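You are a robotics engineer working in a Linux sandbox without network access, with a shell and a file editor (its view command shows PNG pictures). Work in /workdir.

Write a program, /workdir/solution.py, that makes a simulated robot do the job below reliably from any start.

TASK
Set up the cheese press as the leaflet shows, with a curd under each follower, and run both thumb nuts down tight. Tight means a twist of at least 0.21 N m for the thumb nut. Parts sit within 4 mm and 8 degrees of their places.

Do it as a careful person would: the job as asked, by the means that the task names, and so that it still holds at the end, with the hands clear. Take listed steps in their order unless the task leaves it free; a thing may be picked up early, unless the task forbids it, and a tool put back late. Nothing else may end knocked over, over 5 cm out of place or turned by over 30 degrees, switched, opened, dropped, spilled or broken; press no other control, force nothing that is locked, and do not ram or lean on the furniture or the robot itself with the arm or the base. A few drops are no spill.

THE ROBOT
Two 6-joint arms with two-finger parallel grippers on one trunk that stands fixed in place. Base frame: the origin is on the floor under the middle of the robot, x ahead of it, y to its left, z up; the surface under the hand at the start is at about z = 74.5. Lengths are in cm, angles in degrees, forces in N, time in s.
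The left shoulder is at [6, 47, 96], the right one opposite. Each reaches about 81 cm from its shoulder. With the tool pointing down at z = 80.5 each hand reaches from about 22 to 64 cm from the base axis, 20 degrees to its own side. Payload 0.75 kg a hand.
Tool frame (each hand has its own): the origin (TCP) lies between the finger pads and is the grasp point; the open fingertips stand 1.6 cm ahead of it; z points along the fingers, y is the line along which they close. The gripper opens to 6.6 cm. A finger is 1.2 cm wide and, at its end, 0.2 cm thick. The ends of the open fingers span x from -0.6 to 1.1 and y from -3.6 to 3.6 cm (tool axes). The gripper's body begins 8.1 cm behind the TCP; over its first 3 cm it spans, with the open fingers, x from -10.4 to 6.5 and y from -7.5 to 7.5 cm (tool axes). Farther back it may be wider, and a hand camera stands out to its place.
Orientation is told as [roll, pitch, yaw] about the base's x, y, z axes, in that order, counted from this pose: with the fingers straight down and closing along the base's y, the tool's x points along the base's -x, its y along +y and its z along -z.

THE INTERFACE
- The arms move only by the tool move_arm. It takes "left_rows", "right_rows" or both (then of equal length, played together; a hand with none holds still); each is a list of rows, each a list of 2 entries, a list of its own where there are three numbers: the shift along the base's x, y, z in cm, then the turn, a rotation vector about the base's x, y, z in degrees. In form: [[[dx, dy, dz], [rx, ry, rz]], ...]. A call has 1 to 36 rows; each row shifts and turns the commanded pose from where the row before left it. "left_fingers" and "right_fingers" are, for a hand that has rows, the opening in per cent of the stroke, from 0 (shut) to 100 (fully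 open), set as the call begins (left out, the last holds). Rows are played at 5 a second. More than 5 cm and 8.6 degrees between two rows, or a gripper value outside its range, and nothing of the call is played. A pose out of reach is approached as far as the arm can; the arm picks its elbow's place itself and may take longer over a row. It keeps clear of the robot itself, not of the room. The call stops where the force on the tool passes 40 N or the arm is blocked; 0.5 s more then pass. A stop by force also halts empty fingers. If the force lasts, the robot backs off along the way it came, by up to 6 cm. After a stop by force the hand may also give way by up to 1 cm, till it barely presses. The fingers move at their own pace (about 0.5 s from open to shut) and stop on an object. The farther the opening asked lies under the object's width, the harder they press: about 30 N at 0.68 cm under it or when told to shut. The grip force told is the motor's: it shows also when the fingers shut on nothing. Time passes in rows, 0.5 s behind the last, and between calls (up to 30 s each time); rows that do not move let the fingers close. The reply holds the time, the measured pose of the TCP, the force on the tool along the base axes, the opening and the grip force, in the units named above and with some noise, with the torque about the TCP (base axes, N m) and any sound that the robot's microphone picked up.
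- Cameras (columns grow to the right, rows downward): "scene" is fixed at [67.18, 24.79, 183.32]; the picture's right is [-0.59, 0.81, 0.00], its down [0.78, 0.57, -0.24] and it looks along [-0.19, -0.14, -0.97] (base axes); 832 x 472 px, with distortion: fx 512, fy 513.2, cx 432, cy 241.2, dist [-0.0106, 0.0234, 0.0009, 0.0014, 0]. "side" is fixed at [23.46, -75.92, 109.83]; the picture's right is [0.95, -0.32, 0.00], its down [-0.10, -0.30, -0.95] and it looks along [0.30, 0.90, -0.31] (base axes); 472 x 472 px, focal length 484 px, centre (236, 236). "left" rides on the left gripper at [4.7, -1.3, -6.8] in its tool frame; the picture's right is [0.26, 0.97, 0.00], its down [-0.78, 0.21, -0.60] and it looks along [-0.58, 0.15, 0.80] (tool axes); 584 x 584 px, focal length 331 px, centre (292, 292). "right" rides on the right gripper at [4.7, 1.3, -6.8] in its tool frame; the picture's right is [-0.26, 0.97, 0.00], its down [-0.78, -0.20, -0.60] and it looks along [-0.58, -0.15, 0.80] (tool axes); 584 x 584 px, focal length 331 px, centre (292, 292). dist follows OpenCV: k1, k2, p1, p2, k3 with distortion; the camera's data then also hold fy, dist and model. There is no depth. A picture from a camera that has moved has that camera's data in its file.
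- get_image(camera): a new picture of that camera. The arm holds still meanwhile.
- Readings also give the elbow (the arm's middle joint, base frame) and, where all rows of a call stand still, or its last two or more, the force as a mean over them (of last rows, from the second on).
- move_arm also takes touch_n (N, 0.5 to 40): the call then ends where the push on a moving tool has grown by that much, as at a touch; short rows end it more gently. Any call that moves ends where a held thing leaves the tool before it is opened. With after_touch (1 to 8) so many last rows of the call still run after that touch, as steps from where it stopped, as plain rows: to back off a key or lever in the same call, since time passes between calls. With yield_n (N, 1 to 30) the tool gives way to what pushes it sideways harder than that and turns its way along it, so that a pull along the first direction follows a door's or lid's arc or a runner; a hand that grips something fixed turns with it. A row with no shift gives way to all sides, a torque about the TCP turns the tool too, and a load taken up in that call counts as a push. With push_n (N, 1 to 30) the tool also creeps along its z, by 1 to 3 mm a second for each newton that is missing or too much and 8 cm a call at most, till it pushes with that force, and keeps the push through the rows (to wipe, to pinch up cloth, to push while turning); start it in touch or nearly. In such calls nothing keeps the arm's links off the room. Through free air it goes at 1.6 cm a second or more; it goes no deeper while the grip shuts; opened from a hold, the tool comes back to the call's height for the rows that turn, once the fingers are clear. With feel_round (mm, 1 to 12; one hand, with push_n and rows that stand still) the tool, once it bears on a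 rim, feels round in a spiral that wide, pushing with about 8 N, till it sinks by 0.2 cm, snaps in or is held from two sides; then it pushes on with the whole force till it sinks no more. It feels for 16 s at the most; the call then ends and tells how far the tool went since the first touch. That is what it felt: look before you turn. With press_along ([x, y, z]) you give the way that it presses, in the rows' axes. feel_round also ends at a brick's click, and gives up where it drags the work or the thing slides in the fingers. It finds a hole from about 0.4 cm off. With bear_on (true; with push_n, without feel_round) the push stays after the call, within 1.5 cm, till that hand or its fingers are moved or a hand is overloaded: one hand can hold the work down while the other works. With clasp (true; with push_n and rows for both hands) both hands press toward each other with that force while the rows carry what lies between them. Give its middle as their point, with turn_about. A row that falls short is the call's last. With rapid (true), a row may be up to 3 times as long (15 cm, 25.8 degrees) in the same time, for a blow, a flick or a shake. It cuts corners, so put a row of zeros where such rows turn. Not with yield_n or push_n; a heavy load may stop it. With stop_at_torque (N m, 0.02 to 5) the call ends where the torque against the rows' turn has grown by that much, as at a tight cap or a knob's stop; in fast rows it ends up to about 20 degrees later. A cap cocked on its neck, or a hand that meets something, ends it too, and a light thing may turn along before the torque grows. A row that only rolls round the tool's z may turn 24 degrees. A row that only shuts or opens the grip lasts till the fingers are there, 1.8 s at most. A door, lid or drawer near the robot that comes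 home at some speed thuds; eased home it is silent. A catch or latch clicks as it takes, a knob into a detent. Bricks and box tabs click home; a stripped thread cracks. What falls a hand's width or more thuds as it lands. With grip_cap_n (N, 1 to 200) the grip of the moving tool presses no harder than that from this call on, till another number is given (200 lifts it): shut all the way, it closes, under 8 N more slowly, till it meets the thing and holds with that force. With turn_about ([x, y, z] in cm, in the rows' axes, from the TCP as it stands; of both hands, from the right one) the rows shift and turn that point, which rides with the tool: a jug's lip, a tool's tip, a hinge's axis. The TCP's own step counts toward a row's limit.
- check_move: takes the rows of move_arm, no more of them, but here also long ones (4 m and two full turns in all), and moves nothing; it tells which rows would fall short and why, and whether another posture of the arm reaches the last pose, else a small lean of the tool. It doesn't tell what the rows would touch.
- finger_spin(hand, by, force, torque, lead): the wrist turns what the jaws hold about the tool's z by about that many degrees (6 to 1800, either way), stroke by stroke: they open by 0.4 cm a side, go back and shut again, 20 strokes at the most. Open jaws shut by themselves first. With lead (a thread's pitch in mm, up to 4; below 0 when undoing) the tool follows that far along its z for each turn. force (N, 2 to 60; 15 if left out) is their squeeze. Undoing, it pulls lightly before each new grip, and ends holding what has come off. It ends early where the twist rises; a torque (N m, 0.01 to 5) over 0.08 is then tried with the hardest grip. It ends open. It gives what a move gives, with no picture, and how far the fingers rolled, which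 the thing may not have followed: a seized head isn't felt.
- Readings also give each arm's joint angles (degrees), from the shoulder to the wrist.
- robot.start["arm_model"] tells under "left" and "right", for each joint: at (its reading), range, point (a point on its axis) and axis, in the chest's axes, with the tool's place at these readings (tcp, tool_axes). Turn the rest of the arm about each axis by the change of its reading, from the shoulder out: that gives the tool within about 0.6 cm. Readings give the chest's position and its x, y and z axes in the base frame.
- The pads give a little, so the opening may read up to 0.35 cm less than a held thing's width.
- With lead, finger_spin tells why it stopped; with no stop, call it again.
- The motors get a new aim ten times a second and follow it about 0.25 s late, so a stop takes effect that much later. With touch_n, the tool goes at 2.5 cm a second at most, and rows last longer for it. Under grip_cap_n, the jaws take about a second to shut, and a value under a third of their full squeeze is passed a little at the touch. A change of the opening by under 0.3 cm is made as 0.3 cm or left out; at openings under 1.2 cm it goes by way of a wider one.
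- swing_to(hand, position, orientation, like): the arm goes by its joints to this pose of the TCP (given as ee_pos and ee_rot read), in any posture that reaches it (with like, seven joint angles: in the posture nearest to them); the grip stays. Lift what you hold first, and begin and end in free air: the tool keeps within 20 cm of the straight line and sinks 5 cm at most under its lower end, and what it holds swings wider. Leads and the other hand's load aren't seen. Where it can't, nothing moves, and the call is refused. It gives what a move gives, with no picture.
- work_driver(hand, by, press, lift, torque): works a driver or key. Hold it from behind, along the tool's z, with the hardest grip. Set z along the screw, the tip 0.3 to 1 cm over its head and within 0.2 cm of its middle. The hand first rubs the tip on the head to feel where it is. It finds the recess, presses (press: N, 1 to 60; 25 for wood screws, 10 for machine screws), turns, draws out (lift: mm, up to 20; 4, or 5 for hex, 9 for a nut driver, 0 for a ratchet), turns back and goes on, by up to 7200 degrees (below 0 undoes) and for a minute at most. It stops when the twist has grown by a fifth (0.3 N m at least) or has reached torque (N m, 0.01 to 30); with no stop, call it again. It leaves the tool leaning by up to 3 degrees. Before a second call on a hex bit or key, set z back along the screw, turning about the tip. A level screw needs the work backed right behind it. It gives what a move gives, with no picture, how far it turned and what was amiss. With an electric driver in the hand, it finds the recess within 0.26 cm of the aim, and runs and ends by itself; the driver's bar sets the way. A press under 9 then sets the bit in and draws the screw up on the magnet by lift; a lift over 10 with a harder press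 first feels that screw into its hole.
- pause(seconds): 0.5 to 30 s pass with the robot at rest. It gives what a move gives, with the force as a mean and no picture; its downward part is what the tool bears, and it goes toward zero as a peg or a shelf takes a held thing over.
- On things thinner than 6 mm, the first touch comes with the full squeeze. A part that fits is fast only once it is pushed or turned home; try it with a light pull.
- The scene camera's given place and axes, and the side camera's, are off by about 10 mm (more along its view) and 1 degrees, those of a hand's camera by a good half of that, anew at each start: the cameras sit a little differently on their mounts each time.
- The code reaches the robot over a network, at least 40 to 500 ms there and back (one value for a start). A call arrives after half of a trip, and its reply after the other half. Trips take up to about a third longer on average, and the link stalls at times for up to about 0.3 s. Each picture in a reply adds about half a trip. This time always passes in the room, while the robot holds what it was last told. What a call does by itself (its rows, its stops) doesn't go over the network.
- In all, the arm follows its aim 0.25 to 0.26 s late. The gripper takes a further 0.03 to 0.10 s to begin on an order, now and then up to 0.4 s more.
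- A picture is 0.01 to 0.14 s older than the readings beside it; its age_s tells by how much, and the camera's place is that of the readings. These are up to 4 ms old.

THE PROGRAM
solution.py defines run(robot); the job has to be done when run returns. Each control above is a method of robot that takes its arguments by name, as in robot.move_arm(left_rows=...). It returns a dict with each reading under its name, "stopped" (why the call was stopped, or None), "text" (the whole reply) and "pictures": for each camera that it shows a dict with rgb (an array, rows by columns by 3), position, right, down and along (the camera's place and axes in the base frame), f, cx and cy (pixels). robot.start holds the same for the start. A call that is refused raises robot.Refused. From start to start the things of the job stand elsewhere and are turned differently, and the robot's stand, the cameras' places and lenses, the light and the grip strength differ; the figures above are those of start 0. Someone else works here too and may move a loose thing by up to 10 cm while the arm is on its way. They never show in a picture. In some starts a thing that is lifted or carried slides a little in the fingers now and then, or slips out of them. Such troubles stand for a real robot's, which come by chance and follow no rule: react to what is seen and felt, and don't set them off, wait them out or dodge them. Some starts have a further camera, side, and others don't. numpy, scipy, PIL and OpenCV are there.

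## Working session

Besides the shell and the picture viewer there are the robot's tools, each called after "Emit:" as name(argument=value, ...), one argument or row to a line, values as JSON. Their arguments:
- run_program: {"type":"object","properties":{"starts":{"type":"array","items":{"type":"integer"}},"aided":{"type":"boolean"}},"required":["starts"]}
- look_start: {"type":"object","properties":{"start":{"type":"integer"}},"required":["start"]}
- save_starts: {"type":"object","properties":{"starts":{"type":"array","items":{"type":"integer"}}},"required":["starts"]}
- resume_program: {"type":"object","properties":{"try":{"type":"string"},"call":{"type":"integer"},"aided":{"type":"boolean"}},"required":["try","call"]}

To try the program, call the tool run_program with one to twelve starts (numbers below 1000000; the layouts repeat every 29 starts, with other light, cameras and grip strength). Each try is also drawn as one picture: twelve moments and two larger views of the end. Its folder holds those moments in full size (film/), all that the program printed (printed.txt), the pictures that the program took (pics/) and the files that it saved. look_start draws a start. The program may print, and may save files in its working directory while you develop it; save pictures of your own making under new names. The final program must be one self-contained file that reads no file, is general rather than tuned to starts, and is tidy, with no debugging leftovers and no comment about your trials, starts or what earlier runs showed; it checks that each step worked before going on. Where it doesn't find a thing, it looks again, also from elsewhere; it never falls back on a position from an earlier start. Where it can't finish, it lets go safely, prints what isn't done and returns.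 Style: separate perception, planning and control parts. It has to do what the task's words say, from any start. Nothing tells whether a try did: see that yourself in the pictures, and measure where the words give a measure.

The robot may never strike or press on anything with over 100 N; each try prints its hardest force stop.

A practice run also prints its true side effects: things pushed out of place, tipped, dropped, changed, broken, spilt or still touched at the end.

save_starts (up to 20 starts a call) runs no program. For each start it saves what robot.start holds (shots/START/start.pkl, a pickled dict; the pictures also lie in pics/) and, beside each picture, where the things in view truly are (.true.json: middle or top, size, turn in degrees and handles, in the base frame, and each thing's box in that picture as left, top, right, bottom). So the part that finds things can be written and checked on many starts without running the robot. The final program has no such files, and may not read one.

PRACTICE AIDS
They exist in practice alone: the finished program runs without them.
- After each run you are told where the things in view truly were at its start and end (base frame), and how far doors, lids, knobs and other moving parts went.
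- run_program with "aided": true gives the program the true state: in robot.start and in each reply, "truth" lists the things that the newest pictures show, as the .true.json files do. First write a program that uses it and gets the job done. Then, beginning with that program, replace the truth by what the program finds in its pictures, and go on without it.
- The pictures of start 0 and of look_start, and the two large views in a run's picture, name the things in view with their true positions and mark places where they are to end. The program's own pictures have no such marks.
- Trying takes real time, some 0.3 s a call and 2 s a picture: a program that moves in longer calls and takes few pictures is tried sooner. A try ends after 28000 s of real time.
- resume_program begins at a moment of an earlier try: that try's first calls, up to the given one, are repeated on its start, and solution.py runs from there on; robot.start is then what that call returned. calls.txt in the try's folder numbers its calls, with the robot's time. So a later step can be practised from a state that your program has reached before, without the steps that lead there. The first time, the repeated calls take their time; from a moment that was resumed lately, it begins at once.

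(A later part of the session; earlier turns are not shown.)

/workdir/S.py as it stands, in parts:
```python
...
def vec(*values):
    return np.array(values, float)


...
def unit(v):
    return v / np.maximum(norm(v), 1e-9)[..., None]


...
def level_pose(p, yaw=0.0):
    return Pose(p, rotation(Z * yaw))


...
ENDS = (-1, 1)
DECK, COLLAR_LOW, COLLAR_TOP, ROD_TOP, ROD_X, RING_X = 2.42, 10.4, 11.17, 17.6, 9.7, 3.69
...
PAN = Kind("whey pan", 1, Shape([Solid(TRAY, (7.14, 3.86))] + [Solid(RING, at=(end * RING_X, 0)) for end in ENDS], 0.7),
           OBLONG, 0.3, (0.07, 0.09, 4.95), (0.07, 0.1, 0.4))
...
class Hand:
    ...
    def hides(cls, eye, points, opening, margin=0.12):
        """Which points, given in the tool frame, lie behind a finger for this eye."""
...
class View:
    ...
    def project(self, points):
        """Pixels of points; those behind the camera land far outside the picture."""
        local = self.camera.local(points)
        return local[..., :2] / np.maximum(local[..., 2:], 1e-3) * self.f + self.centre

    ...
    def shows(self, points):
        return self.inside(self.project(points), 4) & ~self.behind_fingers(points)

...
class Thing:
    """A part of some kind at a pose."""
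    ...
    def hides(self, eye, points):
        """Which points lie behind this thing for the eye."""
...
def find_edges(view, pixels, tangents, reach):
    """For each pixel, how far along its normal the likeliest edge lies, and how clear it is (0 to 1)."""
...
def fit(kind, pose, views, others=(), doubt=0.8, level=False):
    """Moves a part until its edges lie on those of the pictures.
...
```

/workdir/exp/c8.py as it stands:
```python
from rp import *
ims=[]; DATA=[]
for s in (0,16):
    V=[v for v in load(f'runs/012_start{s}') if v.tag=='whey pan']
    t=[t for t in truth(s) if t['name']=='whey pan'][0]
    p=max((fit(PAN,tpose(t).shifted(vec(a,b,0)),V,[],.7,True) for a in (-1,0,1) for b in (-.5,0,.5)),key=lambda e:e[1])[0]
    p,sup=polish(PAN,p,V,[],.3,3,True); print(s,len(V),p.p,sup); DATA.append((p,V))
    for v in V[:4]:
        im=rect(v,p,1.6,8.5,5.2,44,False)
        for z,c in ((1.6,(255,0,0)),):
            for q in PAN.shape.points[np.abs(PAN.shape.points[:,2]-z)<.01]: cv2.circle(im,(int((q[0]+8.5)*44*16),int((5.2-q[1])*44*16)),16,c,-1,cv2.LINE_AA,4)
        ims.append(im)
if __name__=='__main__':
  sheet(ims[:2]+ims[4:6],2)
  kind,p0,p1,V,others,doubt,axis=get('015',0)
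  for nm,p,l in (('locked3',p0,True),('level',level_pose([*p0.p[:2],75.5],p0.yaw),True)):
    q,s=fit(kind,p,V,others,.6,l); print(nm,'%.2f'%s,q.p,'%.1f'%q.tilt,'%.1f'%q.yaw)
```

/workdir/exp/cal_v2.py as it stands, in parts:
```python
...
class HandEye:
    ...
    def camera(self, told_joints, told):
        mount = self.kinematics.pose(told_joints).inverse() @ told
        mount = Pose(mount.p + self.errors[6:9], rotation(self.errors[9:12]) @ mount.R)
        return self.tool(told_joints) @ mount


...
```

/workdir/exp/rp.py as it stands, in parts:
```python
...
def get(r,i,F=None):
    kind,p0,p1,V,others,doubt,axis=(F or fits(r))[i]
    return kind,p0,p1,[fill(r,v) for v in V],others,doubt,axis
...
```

View /workdir/v/a.png

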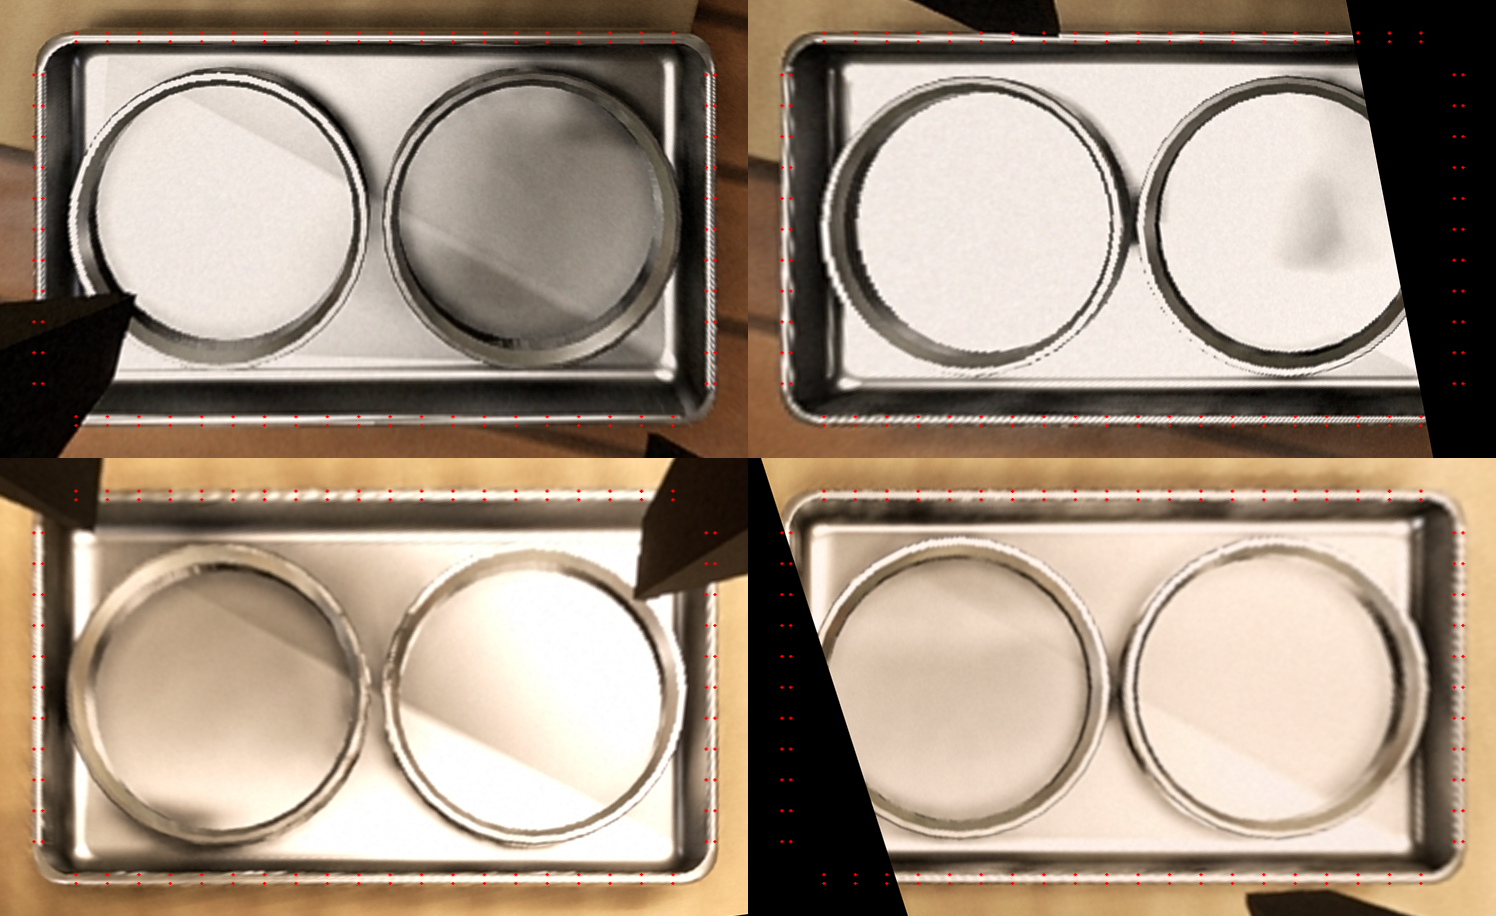

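```bash
cd /workdir; export OMP_NUM_THREADS=1; cat > exp/c9.py <<'E'
from c8 import *
kind,p0,p1,V,others,doubt,axis=get('013',6); DATA.append((fit(PAN,level_pose([*p0.p[:2],75.5],p0.yaw),V,[],.6,True)[0],V))
def prof(pts,tang):
    # mean edge strength at model points
    S_=[]
    for p,V in DATA:
        for v in V:
            w=p(pts); ok=v.shows(w)&~Thing(PAN,p).hides(v.camera.p,w+Z*.3)
            if ok.sum()<5: continue
            px=v.project(w[ok]); t=unit(v.project(w[ok]+.01*tang[ok]@p.R.T)-px); m,c,_=find_edges(v,px,t,1.0); S_.append(c*np.exp(-.5*(m/.7)**2))
    return np.concatenate(S_).mean()
a=np.linspace(0,2*np.pi,60,endpoint=False); o=np.c_[np.cos(a),np.sin(a),0*a]
rs=np.arange(2.9,3.75,.04); zs=np.arange(1.1,-.05,-.05)
M=np.array([[prof(np.vstack([r*o+vec(e*RING_X,0,z) for e in ENDS]),np.vstack([np.cross(Z,o)]*2)) for r in rs] for z in zs])
print('    ',' '.join('%3d'%round(r*100) for r in rs))
for z,row in zip(zs,M): print('%.2f'%z,' '.join('%3d'%(100*x) for x in row))
E
python exp/c9.py
```

```text
0 6 [65.67 45.85 75.62] 0.5055840682181516
16 6 [61.57 39.89 75.46] 0.523035462299119Traceback (most recent call last):
  File "/workdir/exp/c9.py", line 14, in <module>
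    M=np.array([[prof(np.vstack([r*o+vec(e*RING_X,0,z) for e in ENDS]),np.vstack([np.cross(Z,o)]*2)) for r in rs] for z in zs])
                 ~~~~^^^^^^^^^^^^^^^^^^^^^^^^^^^^^^^^^^^^^^^^^^^^^^^^^^^^^^^^^^^^^^^^^^^^^^^^^^^^^^^
  File "/workdir/exp/c9.py", line 11, in prof
    return np.concatenate(S_).mean()
           ~~~~~~~~~~~~~~^^^^
ValueError: need at least one array to concatenate
```

```bash
cd /workdir; export OMP_NUM_THREADS=1; sed -i 's/w+Z\*.3)/w+Z*max(.3,.95-pts[0,2]))/' exp/c9.py; python exp/c9.py
```

```text
0 6 [65.67 45.85 75.62] 0.5055840682181516
16 6 [61.57 39.89 75.46] 0.523035462299119
     290 294 298 302 306 310 314 318 322 326 330 334 338 342 346 350 354 358 362 366 370 374
1.10  12  14  18  24  29  35  37  27  15  13  26  41  38  34  43  47  45  34  25  20  16  16
1.05  13  12  15  19  26  38  46  36  18  14  24  32  35  35  42  42  43  37  29  22  18  16
1.00  15  13  13  16  23  35  50  44  23  19  23  26  32  36  40  39  39  37  31  25  22  18
0.95  17  15  14  17  21  31  47  46  31  24  24  23  29  35  37  35  37  37  33  27  23  20
0.90  16  18  17  19  22  29  41  43  37  29  26  24  27  34  34  31  35  38  33  28  25  22
0.85  14  18  21  22  26  31  35  38  38  33  28  25  27  33  33  30  33  38  33  27  24  22
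0.80  13  16  22  25  31  34  32  32  35  34  30  27  28  32  32  29  32  37  33  27  23  22
0.75  10  14  19  27  36  39  35  30  31  31  30  28  30  31  31  30  32  36  34  27  23  21
0.70  10  11  15  25  35  44  41  30  28  29  28  28  30  30  31  32  34  34  33  28  23  21
0.65   9  10  13  20  31  47  47  33  27  28  26  27  29  29  30  34  36  33  30  27  24  21
0.60  10  10  12  15  26  43  50  39  30  28  26  26  28  28  29  35  37  32  28  27  25  22
0.55  11  11  11  13  21  35  48  45  33  29  27  25  26  27  30  35  36  31  26  27  26  23
0.50  12  13  13  14  18  27  41  47  38  31  29  26  25  27  31  34  34  30  26  27  27  23
0.45  11  14  15  15  17  21  33  44  40  33  31  28  26  28  31  33  33  28  26  27  27  24
0.40  11  14  16  16  17  18  26  37  40  36  34  30  28  28  31  33  31  28  26  26  26  24
0.35  11  14  16  18  17  17  22  32  37  36  35  33  29  29  31  31  31  29  26  25  24  24
0.30  11  13  16  18  17  17  20  27  33  35  34  34  31  30  30  30  30  29  27  25  23  23
0.25  11  13  15  17  17  17  20  25  30  33  33  34  32  31  30  30  29  28  28  25  23  23
0.20  11  12  14  16  17  17  19  23  28  31  31  32  33  32  31  29  28  28  27  26  24  23
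0.15  10  11  14  15  16  17  19  22  27  30  29  30  33  33  31  28  27  27  27  26  25  24
0.10  10  12  13  14  16  17  19  22  26  28  28  29  31  32  31  27  26  26  26  26  25  24
0.05  10  12  13  14  15  17  18  21  24  26  27  28  30  31  31  28  25  26  26  25  25  25
-0.00  10  12  13  13  15  16  18  21  23  24  26  28  29  30  30  27  25  25  24  24  25  25
```

```bash
cd /workdir && ls && wc -l src/*.py && cat build.sh && cat src/00_geometry.py src/10_shapes.py
```

```text
S.py
__pycache__
build.sh
exp
mont.py
pics
plot.py
resume.txt
runs
shots
solution.py
src
start0
tr.py
v
  158 src/00_geometry.py
  241 src/10_shapes.py
  219 src/20_calibration.py
   96 src/25_fit.py
  215 src/30_search.py
  323 src/40_planning.py
   85 src/45_base.py
  169 src/50_control.py
  158 src/60_skills.py
   65 src/70_job.py
   96 src/90_dev.py
 1825 total
#!/bin/bash
# ./build.sh            -> final file
# ./build.sh dev        -> final + harness
# ./build.sh exp/x.py   -> library parts + experiment + harness
cd /workdir
LIB=$(ls src/[0-5]*.py)
if [ -z "$1" ]; then cat $LIB src/[6-8]*.py > solution.py
elif [ "$1" = dev ]; then cat $LIB src/[6-8]*.py src/90_dev.py > solution.py
else cat $LIB $(ls src/[6-8]*.py 2>/dev/null) "$1" src/90_dev.py > solution.py; fi
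cat $LIB $(ls src/[6-8]*.py 2>/dev/null) > S.py
python -m py_compile solution.py && wc -l solution.py
"""Sets up the cheese press: pan, molds, curds, followers, bar, springs, thumb nuts.

The file has five parts: geometry, perception, planning, control and the job itself.
Lengths are in cm, angles in degrees, places in the robot's base frame.
"""
import functools
import itertools

import cv2
import numpy as np
from scipy.interpolate import interp1d
from scipy.sparse import coo_matrix
from scipy.sparse.csgraph import connected_components
from scipy.spatial import ConvexHull
from scipy.spatial.distance import cdist
from scipy.spatial.transform import Rotation

# ======================================================================================
# GEOMETRY: poses, the arms' kinematics and the shapes of the parts
# ======================================================================================

X, Y, Z = np.eye(3)
HANDS = ("left", "right")
TABLE_Z = 74.5


def vec(*values):
    return np.array(values, float)


def norm(v):
    return np.linalg.norm(v, axis=-1)


def unit(v):
    return v / np.maximum(norm(v), 1e-9)[..., None]


def rotation(vector):
    """The matrix of a rotation vector."""
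    return cv2.Rodrigues(np.radians(np.asarray(vector, float)))[0]


def rotation_vector(matrix):
    return Rotation.from_matrix(matrix).as_rotvec(degrees=True)


def angle_between(a, b):
    return np.degrees(np.arccos(np.clip(unit(a) @ unit(b), -1, 1)))


def azimuth(v):
    return np.degrees(np.arctan2(v[1], v[0]))


def wrap(angle, period=360.0):
    return (angle + period / 2) % period - period / 2


def swing(a, b):
    """The shortest rotation that takes direction a to direction b."""
    axis = np.cross(a, b)
    if norm(axis) < 1e-6:
        axis = np.cross(a, X if abs(a[0]) < 0.8 else Y)
    return rotation(unit(axis) * angle_between(a, b))


class Pose:
    """A place p and a matrix R whose columns are the axes."""

    def __init__(self, p=(0, 0, 0), R=None):
        self.p = np.array(p, float)
        self.R = np.eye(3) if R is None else R

    def __matmul__(self, other):
        return Pose(self.p + self.R @ other.p, self.R @ other.R)

    def __call__(self, points):
        return np.asarray(points) @ self.R.T + self.p

    def inverse(self):
        return Pose(-self.p @ self.R, self.R.T)

    def local(self, points):
        return (np.asarray(points) - self.p) @ self.R

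    def shifted(self, step):
        return Pose(self.p + step, self.R)

    def turned(self, vector, about=None):
        turn = rotation(vector)
        about = self.p if about is None else about
        return Pose(about + turn @ (self.p - about), turn @ self.R)

    def backed(self, distance):
        return self.shifted(-distance * self.axis)

    def toward(self, other, share):
        turn = rotation(share * rotation_vector(other.R @ self.R.T))
        return Pose(self.p + share * (other.p - self.p), turn @ self.R)

    @property
    def axis(self):
        return self.R[:, 2]

    @property
    def yaw(self):
        return azimuth(self.R[:, 0])

    @property
    def tilt(self):
        return angle_between(self.axis, Z)


def level_pose(p, yaw=0.0):
    return Pose(p, rotation(Z * yaw))


class Kinematics:
    """One arm. Joints: waist, shoulder, elbow, forearm roll, wrist pitch, wrist roll."""

    UPPER_ARM, UPPER_BEND, FOREARM, HAND = 30.585, 11.227, 30.0, 20.0
    LOW = vec(-170, -60, 23, -160, 15, -168)
    HIGH = vec(170, 68, 150, 160, 120, 168)

    def __init__(self, shoulder):
        self.shoulder = np.array(shoulder, float)

    def links(self, q):
        """The elbow, the wrist's centre and the tool's pose."""
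        waist = rotation(Z * q[0])
        elbow = self.shoulder + self.UPPER_ARM * (waist @ rotation(Y * (q[1] + self.UPPER_BEND)))[:, 2]
        forearm = waist @ rotation(Y * (q[1] + q[2]))
        wrist = elbow + self.FOREARM * forearm[:, 2]
        R = forearm @ rotation(Z * q[3]) @ rotation(Y * q[4]) @ rotation(Z * q[5])
        return elbow, wrist, Pose(wrist + self.HAND * R[:, 2], R)

    def pose(self, q):
        return self.links(q)[2]

    def joints(self, pose):
        v = pose.p - self.HAND * pose.axis - self.shoulder
        a, b, d = self.UPPER_ARM, self.FOREARM, norm(v)
        to_wrist = np.degrees(np.arctan2(np.hypot(v[0], v[1]), v[2]))
        at_shoulder = np.degrees(np.arccos(np.clip((a * a + d * d - b * b) / (2 * a * d), -1, 1)))
        at_elbow = np.degrees(np.arccos(np.clip((d * d - a * a - b * b) / (2 * a * b), -1, 1)))
        q = [azimuth(v), to_wrist - at_shoulder - self.UPPER_BEND, at_elbow + self.UPPER_BEND]
        W = (rotation(Z * q[0]) @ rotation(Y * (q[1] + q[2]))).T @ pose.R
        wrist = np.arctan2(W[1, 2], W[0, 2]), np.arccos(np.clip(W[2, 2], -1, 1)), np.arctan2(W[2, 1], -W[2, 0])
        return np.r_[q, np.degrees(wrist)]

    def allows(self, q):
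        return bool(np.all(q >= self.LOW) and np.all(q <= self.HIGH))

    def facing(self, p, tilt=0.0, roll=0.0, lean=0.0):
        """A tool pose at p: down, tilted away from the shoulder, leaned sideways, rolled."""
        R = rotation(Z * azimuth(p - self.shoulder)) @ rotation(Y * (180 - tilt))
        return Pose(p, R @ rotation(X * lean) @ rotation(Z * roll))


class Solid:
    """A solid with one outline (r, z) all round its core, which is a point or a rectangle.

    The outline runs outward along the underside, up the flank and inward over the top.
    """

    GRID, MARGIN = 0.04, 2.0

    def __init__(self, outline, core=(0, 0), at=(0, 0), lobes=0, lobe_depth=0.0):
        self.outline, self.core, self.at = np.array(outline, float), np.array(core, float), vec(*at, 0)
        self.lobes, self.lobe_depth = lobes, lobe_depth
        sides = np.diff(self.outline, axis=0)
        self.normals = unit(sides[:, ::-1] * [1, -1])
        self.low = vec(0, self.outline[:, 1].min() - self.MARGIN)
        self.high = self.outline.max(0) + self.MARGIN
        self.field = self.distance_field()

    def distance_field(self):
        r, z = (np.arange(a, b + 2 * self.GRID, self.GRID) for a, b in zip(self.low, self.high))
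        grid = np.stack(np.meshgrid(r, z, indexing="ij"), -1)
        nearest, inside = np.full(grid.shape[:2], np.inf), np.zeros(grid.shape[:2], bool)
        for a, b in zip(self.outline, np.roll(self.outline, -1, 0)):
            if a[0] + b[0] > 0 and norm(b - a) > 0:
                share = np.clip((grid - a) @ (b - a) / norm(b - a) ** 2, 0, 1)
                nearest = np.minimum(nearest, norm(grid - a - share[..., None] * (b - a)))
            if a[1] != b[1]:
                spans = (a[1] > grid[..., 1]) != (b[1] > grid[..., 1])
                inside ^= spans & (grid[..., 0] < a[0] + (grid[..., 1] - a[1]) * (b[0] - a[0]) / (b[1] - a[1]))
        return np.where(inside, -nearest, nearest).astype(np.float32)

    def waviness(self, angle):
        return 1 - self.lobe_depth * np.abs(np.sin(self.lobes * angle / 2)) ** 1.4

    def distance(self, points):
        """The distance of points from the surface, negative inside."""
        x, y = (np.maximum(np.abs(points[..., i] - self.at[i]) - self.core[i], 0) for i in (0, 1))
        r, z = np.sqrt(x * x + y * y), points[..., 2]
        if self.lobes:
            r = r / self.waviness(np.arctan2(y, x))
        near_r, near_z = np.minimum(r, self.high[0]), np.clip(z, self.low[1], self.high[1])
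        cell = (near_r / self.GRID + 0.5).astype(int), ((near_z - self.low[1]) / self.GRID + 0.5).astype(int)
        return self.field[cell] + np.maximum(r - near_r, np.abs(z - near_z))

    def rim(self, r, z, spacing):
        """Points round the solid at one place of its outline, with outward and tangent directions."""
        if self.core.any():
            points, outward = [], []
            for out, along in ((X, Y), (-X, Y), (Y, X), (-Y, X)):
                half, across = self.core @ along[:2], self.core @ np.abs(out[:2])
                count = max(3, int(2 * half / spacing))
                steps = ((np.arange(count) + 0.5) * 2 / count - 1) * half
                points.append(steps[:, None] * along + (across + r) * out)
                outward.append(np.tile(out, (count, 1)))
            points, outward = np.vstack(points), np.vstack(outward)
            return points + self.at + z * Z, outward, np.cross(Z, outward)
        count = max(10, int(2 * np.pi * r / spacing)) if not self.lobes else 6 * self.lobes
        angle = (np.arange(count) + 0.5) * 2 * np.pi / count
        outward = np.c_[np.cos(angle), np.sin(angle), 0 * angle]
        points = r * self.waviness(angle)[:, None] * outward
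        return points + self.at + z * Z, outward, unit(np.roll(points, -1, 0) - np.roll(points, 1, 0))

    def creases(self, spacing):
        """For each corner of the outline: points, tangents, both faces' normals and the bend."""
        for (r, z), a, b in zip(self.outline[1:-1], self.normals, self.normals[1:]):
            points, outward, tangents = self.rim(r, z, spacing)
            bend = np.degrees(np.arctan2(a[0] * b[1] - a[1] * b[0], a @ b))
            yield points, tangents, a[0] * outward + a[1] * Z, b[0] * outward + b[1] * Z, np.full(len(points), bend)

    def flanks(self, spacing):
        """Places of the outline that can form a silhouette: rows of centre, r and normal."""
        for a, b, normal in zip(self.outline, self.outline[1:], self.normals):
            if normal[0] > 0.3 and not self.core.any() and not self.lobes:
                count = int(norm(b - a) / spacing + 0.5)
                for share in (np.arange(count) + 0.5) / max(count, 1):
                    r, z = a + share * (b - a)
                    yield *(self.at + z * Z), r, *normal


class Shape:
    """A part: solids in a frame whose origin is the middle of its underside."""

    def __init__(self, solids, spacing, marks=()):
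        self.solids = solids
        creases = [crease for solid in [*solids, *marks] for crease in solid.creases(spacing)]
        self.points, self.tangents, self.before, self.after, self.bend = map(np.concatenate, zip(*creases))
        self.flanks = np.array([row for solid in solids for row in solid.flanks(min(spacing, 0.5))]).reshape(-1, 6)
        self.height = max(solid.outline[:, 1].max() for solid in solids)
        self.middle = Z * self.height / 2
        self.radius = norm(self.points - self.middle).max()
        self.skin = np.vstack([solid.rim(r, z, 0.7)[0] for solid in solids for a, b in zip(solid.outline, solid.outline[1:])
                               for r, z in np.linspace(a, b, int(norm(b - a) / 0.7) + 1, endpoint=False)])

    def distance(self, points):
        return np.min([solid.distance(points) for solid in self.solids], axis=0)

    def edges(self, eye):
        """Points and tangents of the edges that face an eye; some may lie behind other faces."""
        a, b = (np.einsum("ni,ni->n", normal, unit(eye - self.points)) > 0.02 for normal in (self.before, self.after))
        shown = np.where(self.bend > 30, a | b, np.where(self.bend < -30, a & b, (a != b) & (self.bend > 0)))
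        points, tangents = [self.points[shown]], [self.tangents[shown]]
        centre, (r, out, up) = self.flanks[:, :3], self.flanks[:, 3:].T
        to_eye = eye - centre
        cosine = (r - up * to_eye[:, 2] / out) / np.maximum(norm(to_eye[:, :2]), 1e-6)
        for side in (-1, 1):
            angle = np.arctan2(to_eye[:, 1], to_eye[:, 0]) + side * np.arccos(np.clip(cosine, -1, 1))
            outward = np.c_[np.cos(angle), np.sin(angle), 0 * angle]
            points.append((centre + r[:, None] * outward)[np.abs(cosine) < 0.95])
            tangents.append((out[:, None] * Z - up[:, None] * outward)[np.abs(cosine) < 0.95])
        return np.vstack(points), np.vstack(tangents)


def block(length, width, z0, z1, at=(0, 0), corner=0.1):
    return Solid([(0, z0), (corner, z0), (corner, z1), (0, z1)], (length / 2 - corner, width / 2 - corner), at)


def bore(radius, at=(0, 0), depth=1.6):
    return Solid([(radius + 0.2, depth), (radius, depth), (radius, 0), (radius + 0.2, 0)], at=at)


ENDS = (-1, 1)
DECK, COLLAR_LOW, COLLAR_TOP, ROD_TOP, ROD_X, RING_X = 2.42, 10.4, 11.17, 17.6, 9.7, 3.69
PAN_FLOOR, MOLD_FLOOR = 0.25, 0.45
ROD = [(0, DECK), (0.68, DECK), (0.68, DECK + 0.7), (0.38, DECK + 0.7), (0.38, COLLAR_LOW), (1.0, COLLAR_LOW),
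       (1.0, COLLAR_TOP), (0.38, COLLAR_TOP), (0.38, ROD_TOP - 0.1), (0.29, ROD_TOP), (0, ROD_TOP)]
PEG = [(0, DECK), (0.375, DECK), (0.375, DECK + 0.62), (0.15, DECK + 0.92), (0, DECK + 0.92)]
PEG_PLACES = [(a * x, b * y) for x, y in ((8.29, 2.8), (5.5, 4.99)) for a in ENDS for b in ENDS]
RING = [(3.56, PAN_FLOOR), (3.56, 0.78), (3.43, 0.78), (3.16, 0.58), (3.16, PAN_FLOOR)]
TRAY = [(0, 0), (0.4, 0), (0.6, 0.2), (0.6, 1.6), (0.4, 1.6), (0.4, PAN_FLOOR), (0, PAN_FLOOR)]
ROUND, OBLONG = 0, 180


class Kind:
    """What is known of a part before it is seen.

    period is the turn about its axis that leaves it as it was (0: any). tone and its spread are
    the colour that it shows at the height core. leans are the tilts in which it may come to rest.
    """

    def __init__(self, name, count, shape, period, core=0.0, tone=None, spread=None, leans=(0,), reversible=False):
        self.name, self.count, self.shape, self.period, self.reversible = name, count, shape, period, reversible
        self.core, self.tone, self.spread, self.leans = Z * core, tone, spread, leans

    def attitudes(self):
        """The ways in which it may be turned at rest, as closely spaced as a search needs them."""
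        if self.period >= OBLONG:
            return [rotation(Z * yaw) @ rotation(X * lean) for yaw in np.arange(0, self.period, 45 / min(self.shape.radius, 14))
                    for lean in self.leans]
        return [rotation(Z * yaw) @ rotation(X * lean) for lean in self.leans
                for yaw in range(0, 360 if lean % 180 else 1, 45 if lean > 30 else 60)]

    def resting_poses(self):
        """Poses at x = y = 0: on the table, on a board or half on it."""
        lifts = (0,) if self.shape.radius > 14 else (0, 0.5, 1) if self.shape.radius < 10 else (0, 0.9, 1.8)
        return [Pose([*-(R @ self.shape.middle)[:2], TABLE_Z + lift - (self.shape.skin @ R[2]).min()], R)
                for R in self.attitudes() for lift in lifts]

    def symmetries(self, step=15, flips=True):
        """Poses, in its own frame, in which it looks the same."""
        turns = [level_pose(0 * Z, yaw) for yaw in range(0, 360, self.period or step)]
        over = Pose(Z * self.shape.height, rotation(X * 180))
        return turns + [over @ turn for turn in turns if flips and self.reversible]

    def nearest(self, pose, like):
        """Of the poses that look like pose, the one that is turned most like another."""
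        pose = max((pose @ turn for turn in self.symmetries()), key=lambda same: np.trace(same.R @ like.R.T))
        return pose if self.period else Pose(pose.p, swing(like.axis, pose.axis) @ like.R)

    def squared(self, pose):
        """A pose that looks the same, is right way up if that is free, and has its y level if that is."""
        return self.nearest(pose, level_pose(pose.p, azimuth(pose.axis)).turned(np.cross(Z, pose.axis) * 60))


BASE = Kind("base", 1, Shape([block(23.42, 12.92, 0.47, DECK)] + [Solid(ROD, at=(end * ROD_X, 0)) for end in ENDS]
                             + [Solid(PEG, at=place) for place in PEG_PLACES], 0.6),
            OBLONG, 2.0, (0.15, 0.35, 5.3), (0.08, 0.12, 0.3))
BOARD = Kind("board", 2, Shape([block(26.9, 27.9, 0, 1.0)], 1.2), OBLONG, 1.0, (0.18, 0.36, 4.9), (0.2, 0.3, 1.0))
RESTS = Kind("bar's rests", 1, Shape([block(1.0, 5.3, 1.0, 1.7, at=(end * 6, 10.3)) for end in ENDS], 1.2), 360)
PINS = Kind("springs' pins", 1, Shape([block(0.7, 0.7, 1.0, 2.4, at=(10, y)) for y in (-2, -9)], 1.2), 360)
LEAFLET = Kind("leaflet", 1, Shape([block(42, 29.7, 0, 0.3, at=(0, 11))], 1.5), 360, 0.15, (0.05, 0.1, 5.4), (0.1, 0.12, 0.4), (60,))
PAN = Kind("whey pan", 1, Shape([Solid(TRAY, (7.14, 3.86))] + [Solid(RING, at=(end * RING_X, 0)) for end in ENDS], 0.7),
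           OBLONG, 0.3, (0.07, 0.09, 4.95), (0.07, 0.1, 0.4))
MOLD = Kind("mold", 2, Shape([Solid([(0, 0), (2.8, 0), (3.1, 0.32), (3.1, 6), (2.79, 6), (2.8, MOLD_FLOOR), (0, MOLD_FLOOR)])], 0.45),
            ROUND, 3.0, (0.14, 0.21, 4.6), (0.08, 0.11, 0.45), (0, 14, 90))
CURD = Kind("curd", 2, Shape([Solid([(0, 0), (2.34, 0), (2.62, 0.65), (2.65, 2), (2.62, 3.35), (2.34, 4), (0, 4)])], 0.3),
            ROUND, 2.0, (0.04, 0.17, 5.4), (0.07, 0.15, 0.25), (0, 18, 90), reversible=True)
FOLLOWER = Kind("follower", 2, Shape([Solid([(0, 0), (2.6, 0), (2.75, 0.15), (2.75, 0.88), (2.66, 1.0), (1.3, 1.0), (1.3, 4.33),
                                             (1.15, 4.5), (0, 4.5)])], 0.35),
                ROUND, 0.8, (0.38, 0.62, 4.6), (0.14, 0.2, 0.45), (0, 17, 112))
BAR = Kind("bar", 1, Shape([block(23.4, 3.38, 0, 1.6)], 0.6, marks=[bore(0.48, (end * ROD_X, 0)) for end in ENDS]),
           OBLONG, 0.8, (0.48, 0.43, 4.4), (0.22, 0.25, 0.4), reversible=True)
SPRING = Kind("spring", 2, Shape([Solid([(0.92, 1.5), (0.92, 2.7), (0.98, 3), (0.44, 3), (0.44, 0), (0.98, 0), (0.92, 0.3), (0.92, 1.5)])], 0.15),
              ROUND, 1.5, (-0.25, -0.41, 4.25), (0.15, 0.17, 0.45), (0, 90), reversible=True)
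NUT = Kind("thumb nut", 2, Shape([Solid([(0, 0.56), (1.59, 0.56), (1.59, 1.6), (0, 1.6)], lobes=8, lobe_depth=0.096),
                                  Solid([(0, 0), (0.8, 0), (0.8, 0.9), (0, 0.9)])], 0.2, marks=[bore(0.44)]),
           45, 0.8, (0.13, 0.11, 3.75), (0.1, 0.11, 0.45), (0, 20, 45, 180))
KINDS = (BASE, BOARD, LEAFLET, PAN, MOLD, CURD, FOLLOWER, BAR, SPRING, NUT)


def box_points(low, high, spacing):
    grid = np.stack(np.meshgrid(*[np.linspace(a, b, int((b - a) / spacing) + 2) for a, b in zip(low, high)]), -1).reshape(-1, 3)
    return grid[np.any((grid == low) | (grid == high), axis=1)]


class Hand:
    """The gripper in the tool frame: two wedge fingers, the rail with its cameras, the wrist."""

    TIP, PAD_X, OPEN = 1.6, 0.3, 6.6
    DOWN = np.diag([-1.0, 1, -1])
    SECTIONS = np.array([(-7.2, -2.4, 2.4, 0.7, 3.4), (-5.3, -3.0, 3.0, 0.55, 3.0), (-2.7, -2.05, 2.05, 0.35, 2.5), (TIP, -0.2, 0.9, 0, 0.2)])
    FINGER = np.array([point for z, x0, x1, y0, y1 in interp1d(SECTIONS[:, 0], SECTIONS, axis=0)(TIP - np.linspace(0, 2.96, 14) ** 2)
                       for point in box_points((x0, y0, z), (x1, y1, z), 0.9)[::2]])
    FINGER_FACES = ConvexHull([(x, y, z) for z, x0, x1, y0, y1 in SECTIONS for x in (x0, x1) for y in (y0, y1)]).equations
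    BOXES = np.array([((-3.5, -7.5, -11), (3.5, 7.5, -7.2)), ((3.5, -3, -9.5), (6.5, 3, -6.3)),
                      ((-12.5, -3, -15), (-3.5, 3, -9.3)), ((-4, -4, -22), (4, 4, -11))])
    BODY = np.vstack([box_points(low, high, 1.3) for low, high in BOXES])
    SHAPE = Shape([block(*(high - low)[:2], low[2], high[2], (low + high)[:2] / 2) for low, high in BOXES] + [block(5, 11, -7.2, TIP)], 2)

    @classmethod
    def points(cls, opening):
        """Points all over the hand, and the room that each of them needs."""
        finger = cls.FINGER + Y * opening / 2
        points = np.vstack([finger, finger * (1, -1, 1), cls.BODY])
        return points, np.minimum(0.08 + 0.085 * (cls.TIP - points[:, 2]), 0.75)

    @classmethod
    def hides(cls, eye, points, opening, margin=0.12):
        """Which points, given in the tool frame, lie behind a finger for this eye."""
        hidden = np.zeros(len(points), bool)
        for side in ENDS:
            mirror, root = vec(1, side, 1), Y * opening / 2
            start, rays = eye * mirror - root, (points - eye) * mirror
            speed = rays @ cls.FINGER_FACES[:, :3].T
            time = (margin - cls.FINGER_FACES @ [*start, 1]) / np.where(np.abs(speed) < 1e-9, 1e-9, speed)
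            enter, leave = np.where(speed < 0, time, 0).max(1), np.where(speed >= 0, time, 1).min(1)
            hidden |= np.maximum(enter, 0) < np.minimum(leave, 1)
        return hidden


GRIPPER = Kind("hand", 2, Hand.SHAPE, 360)
```

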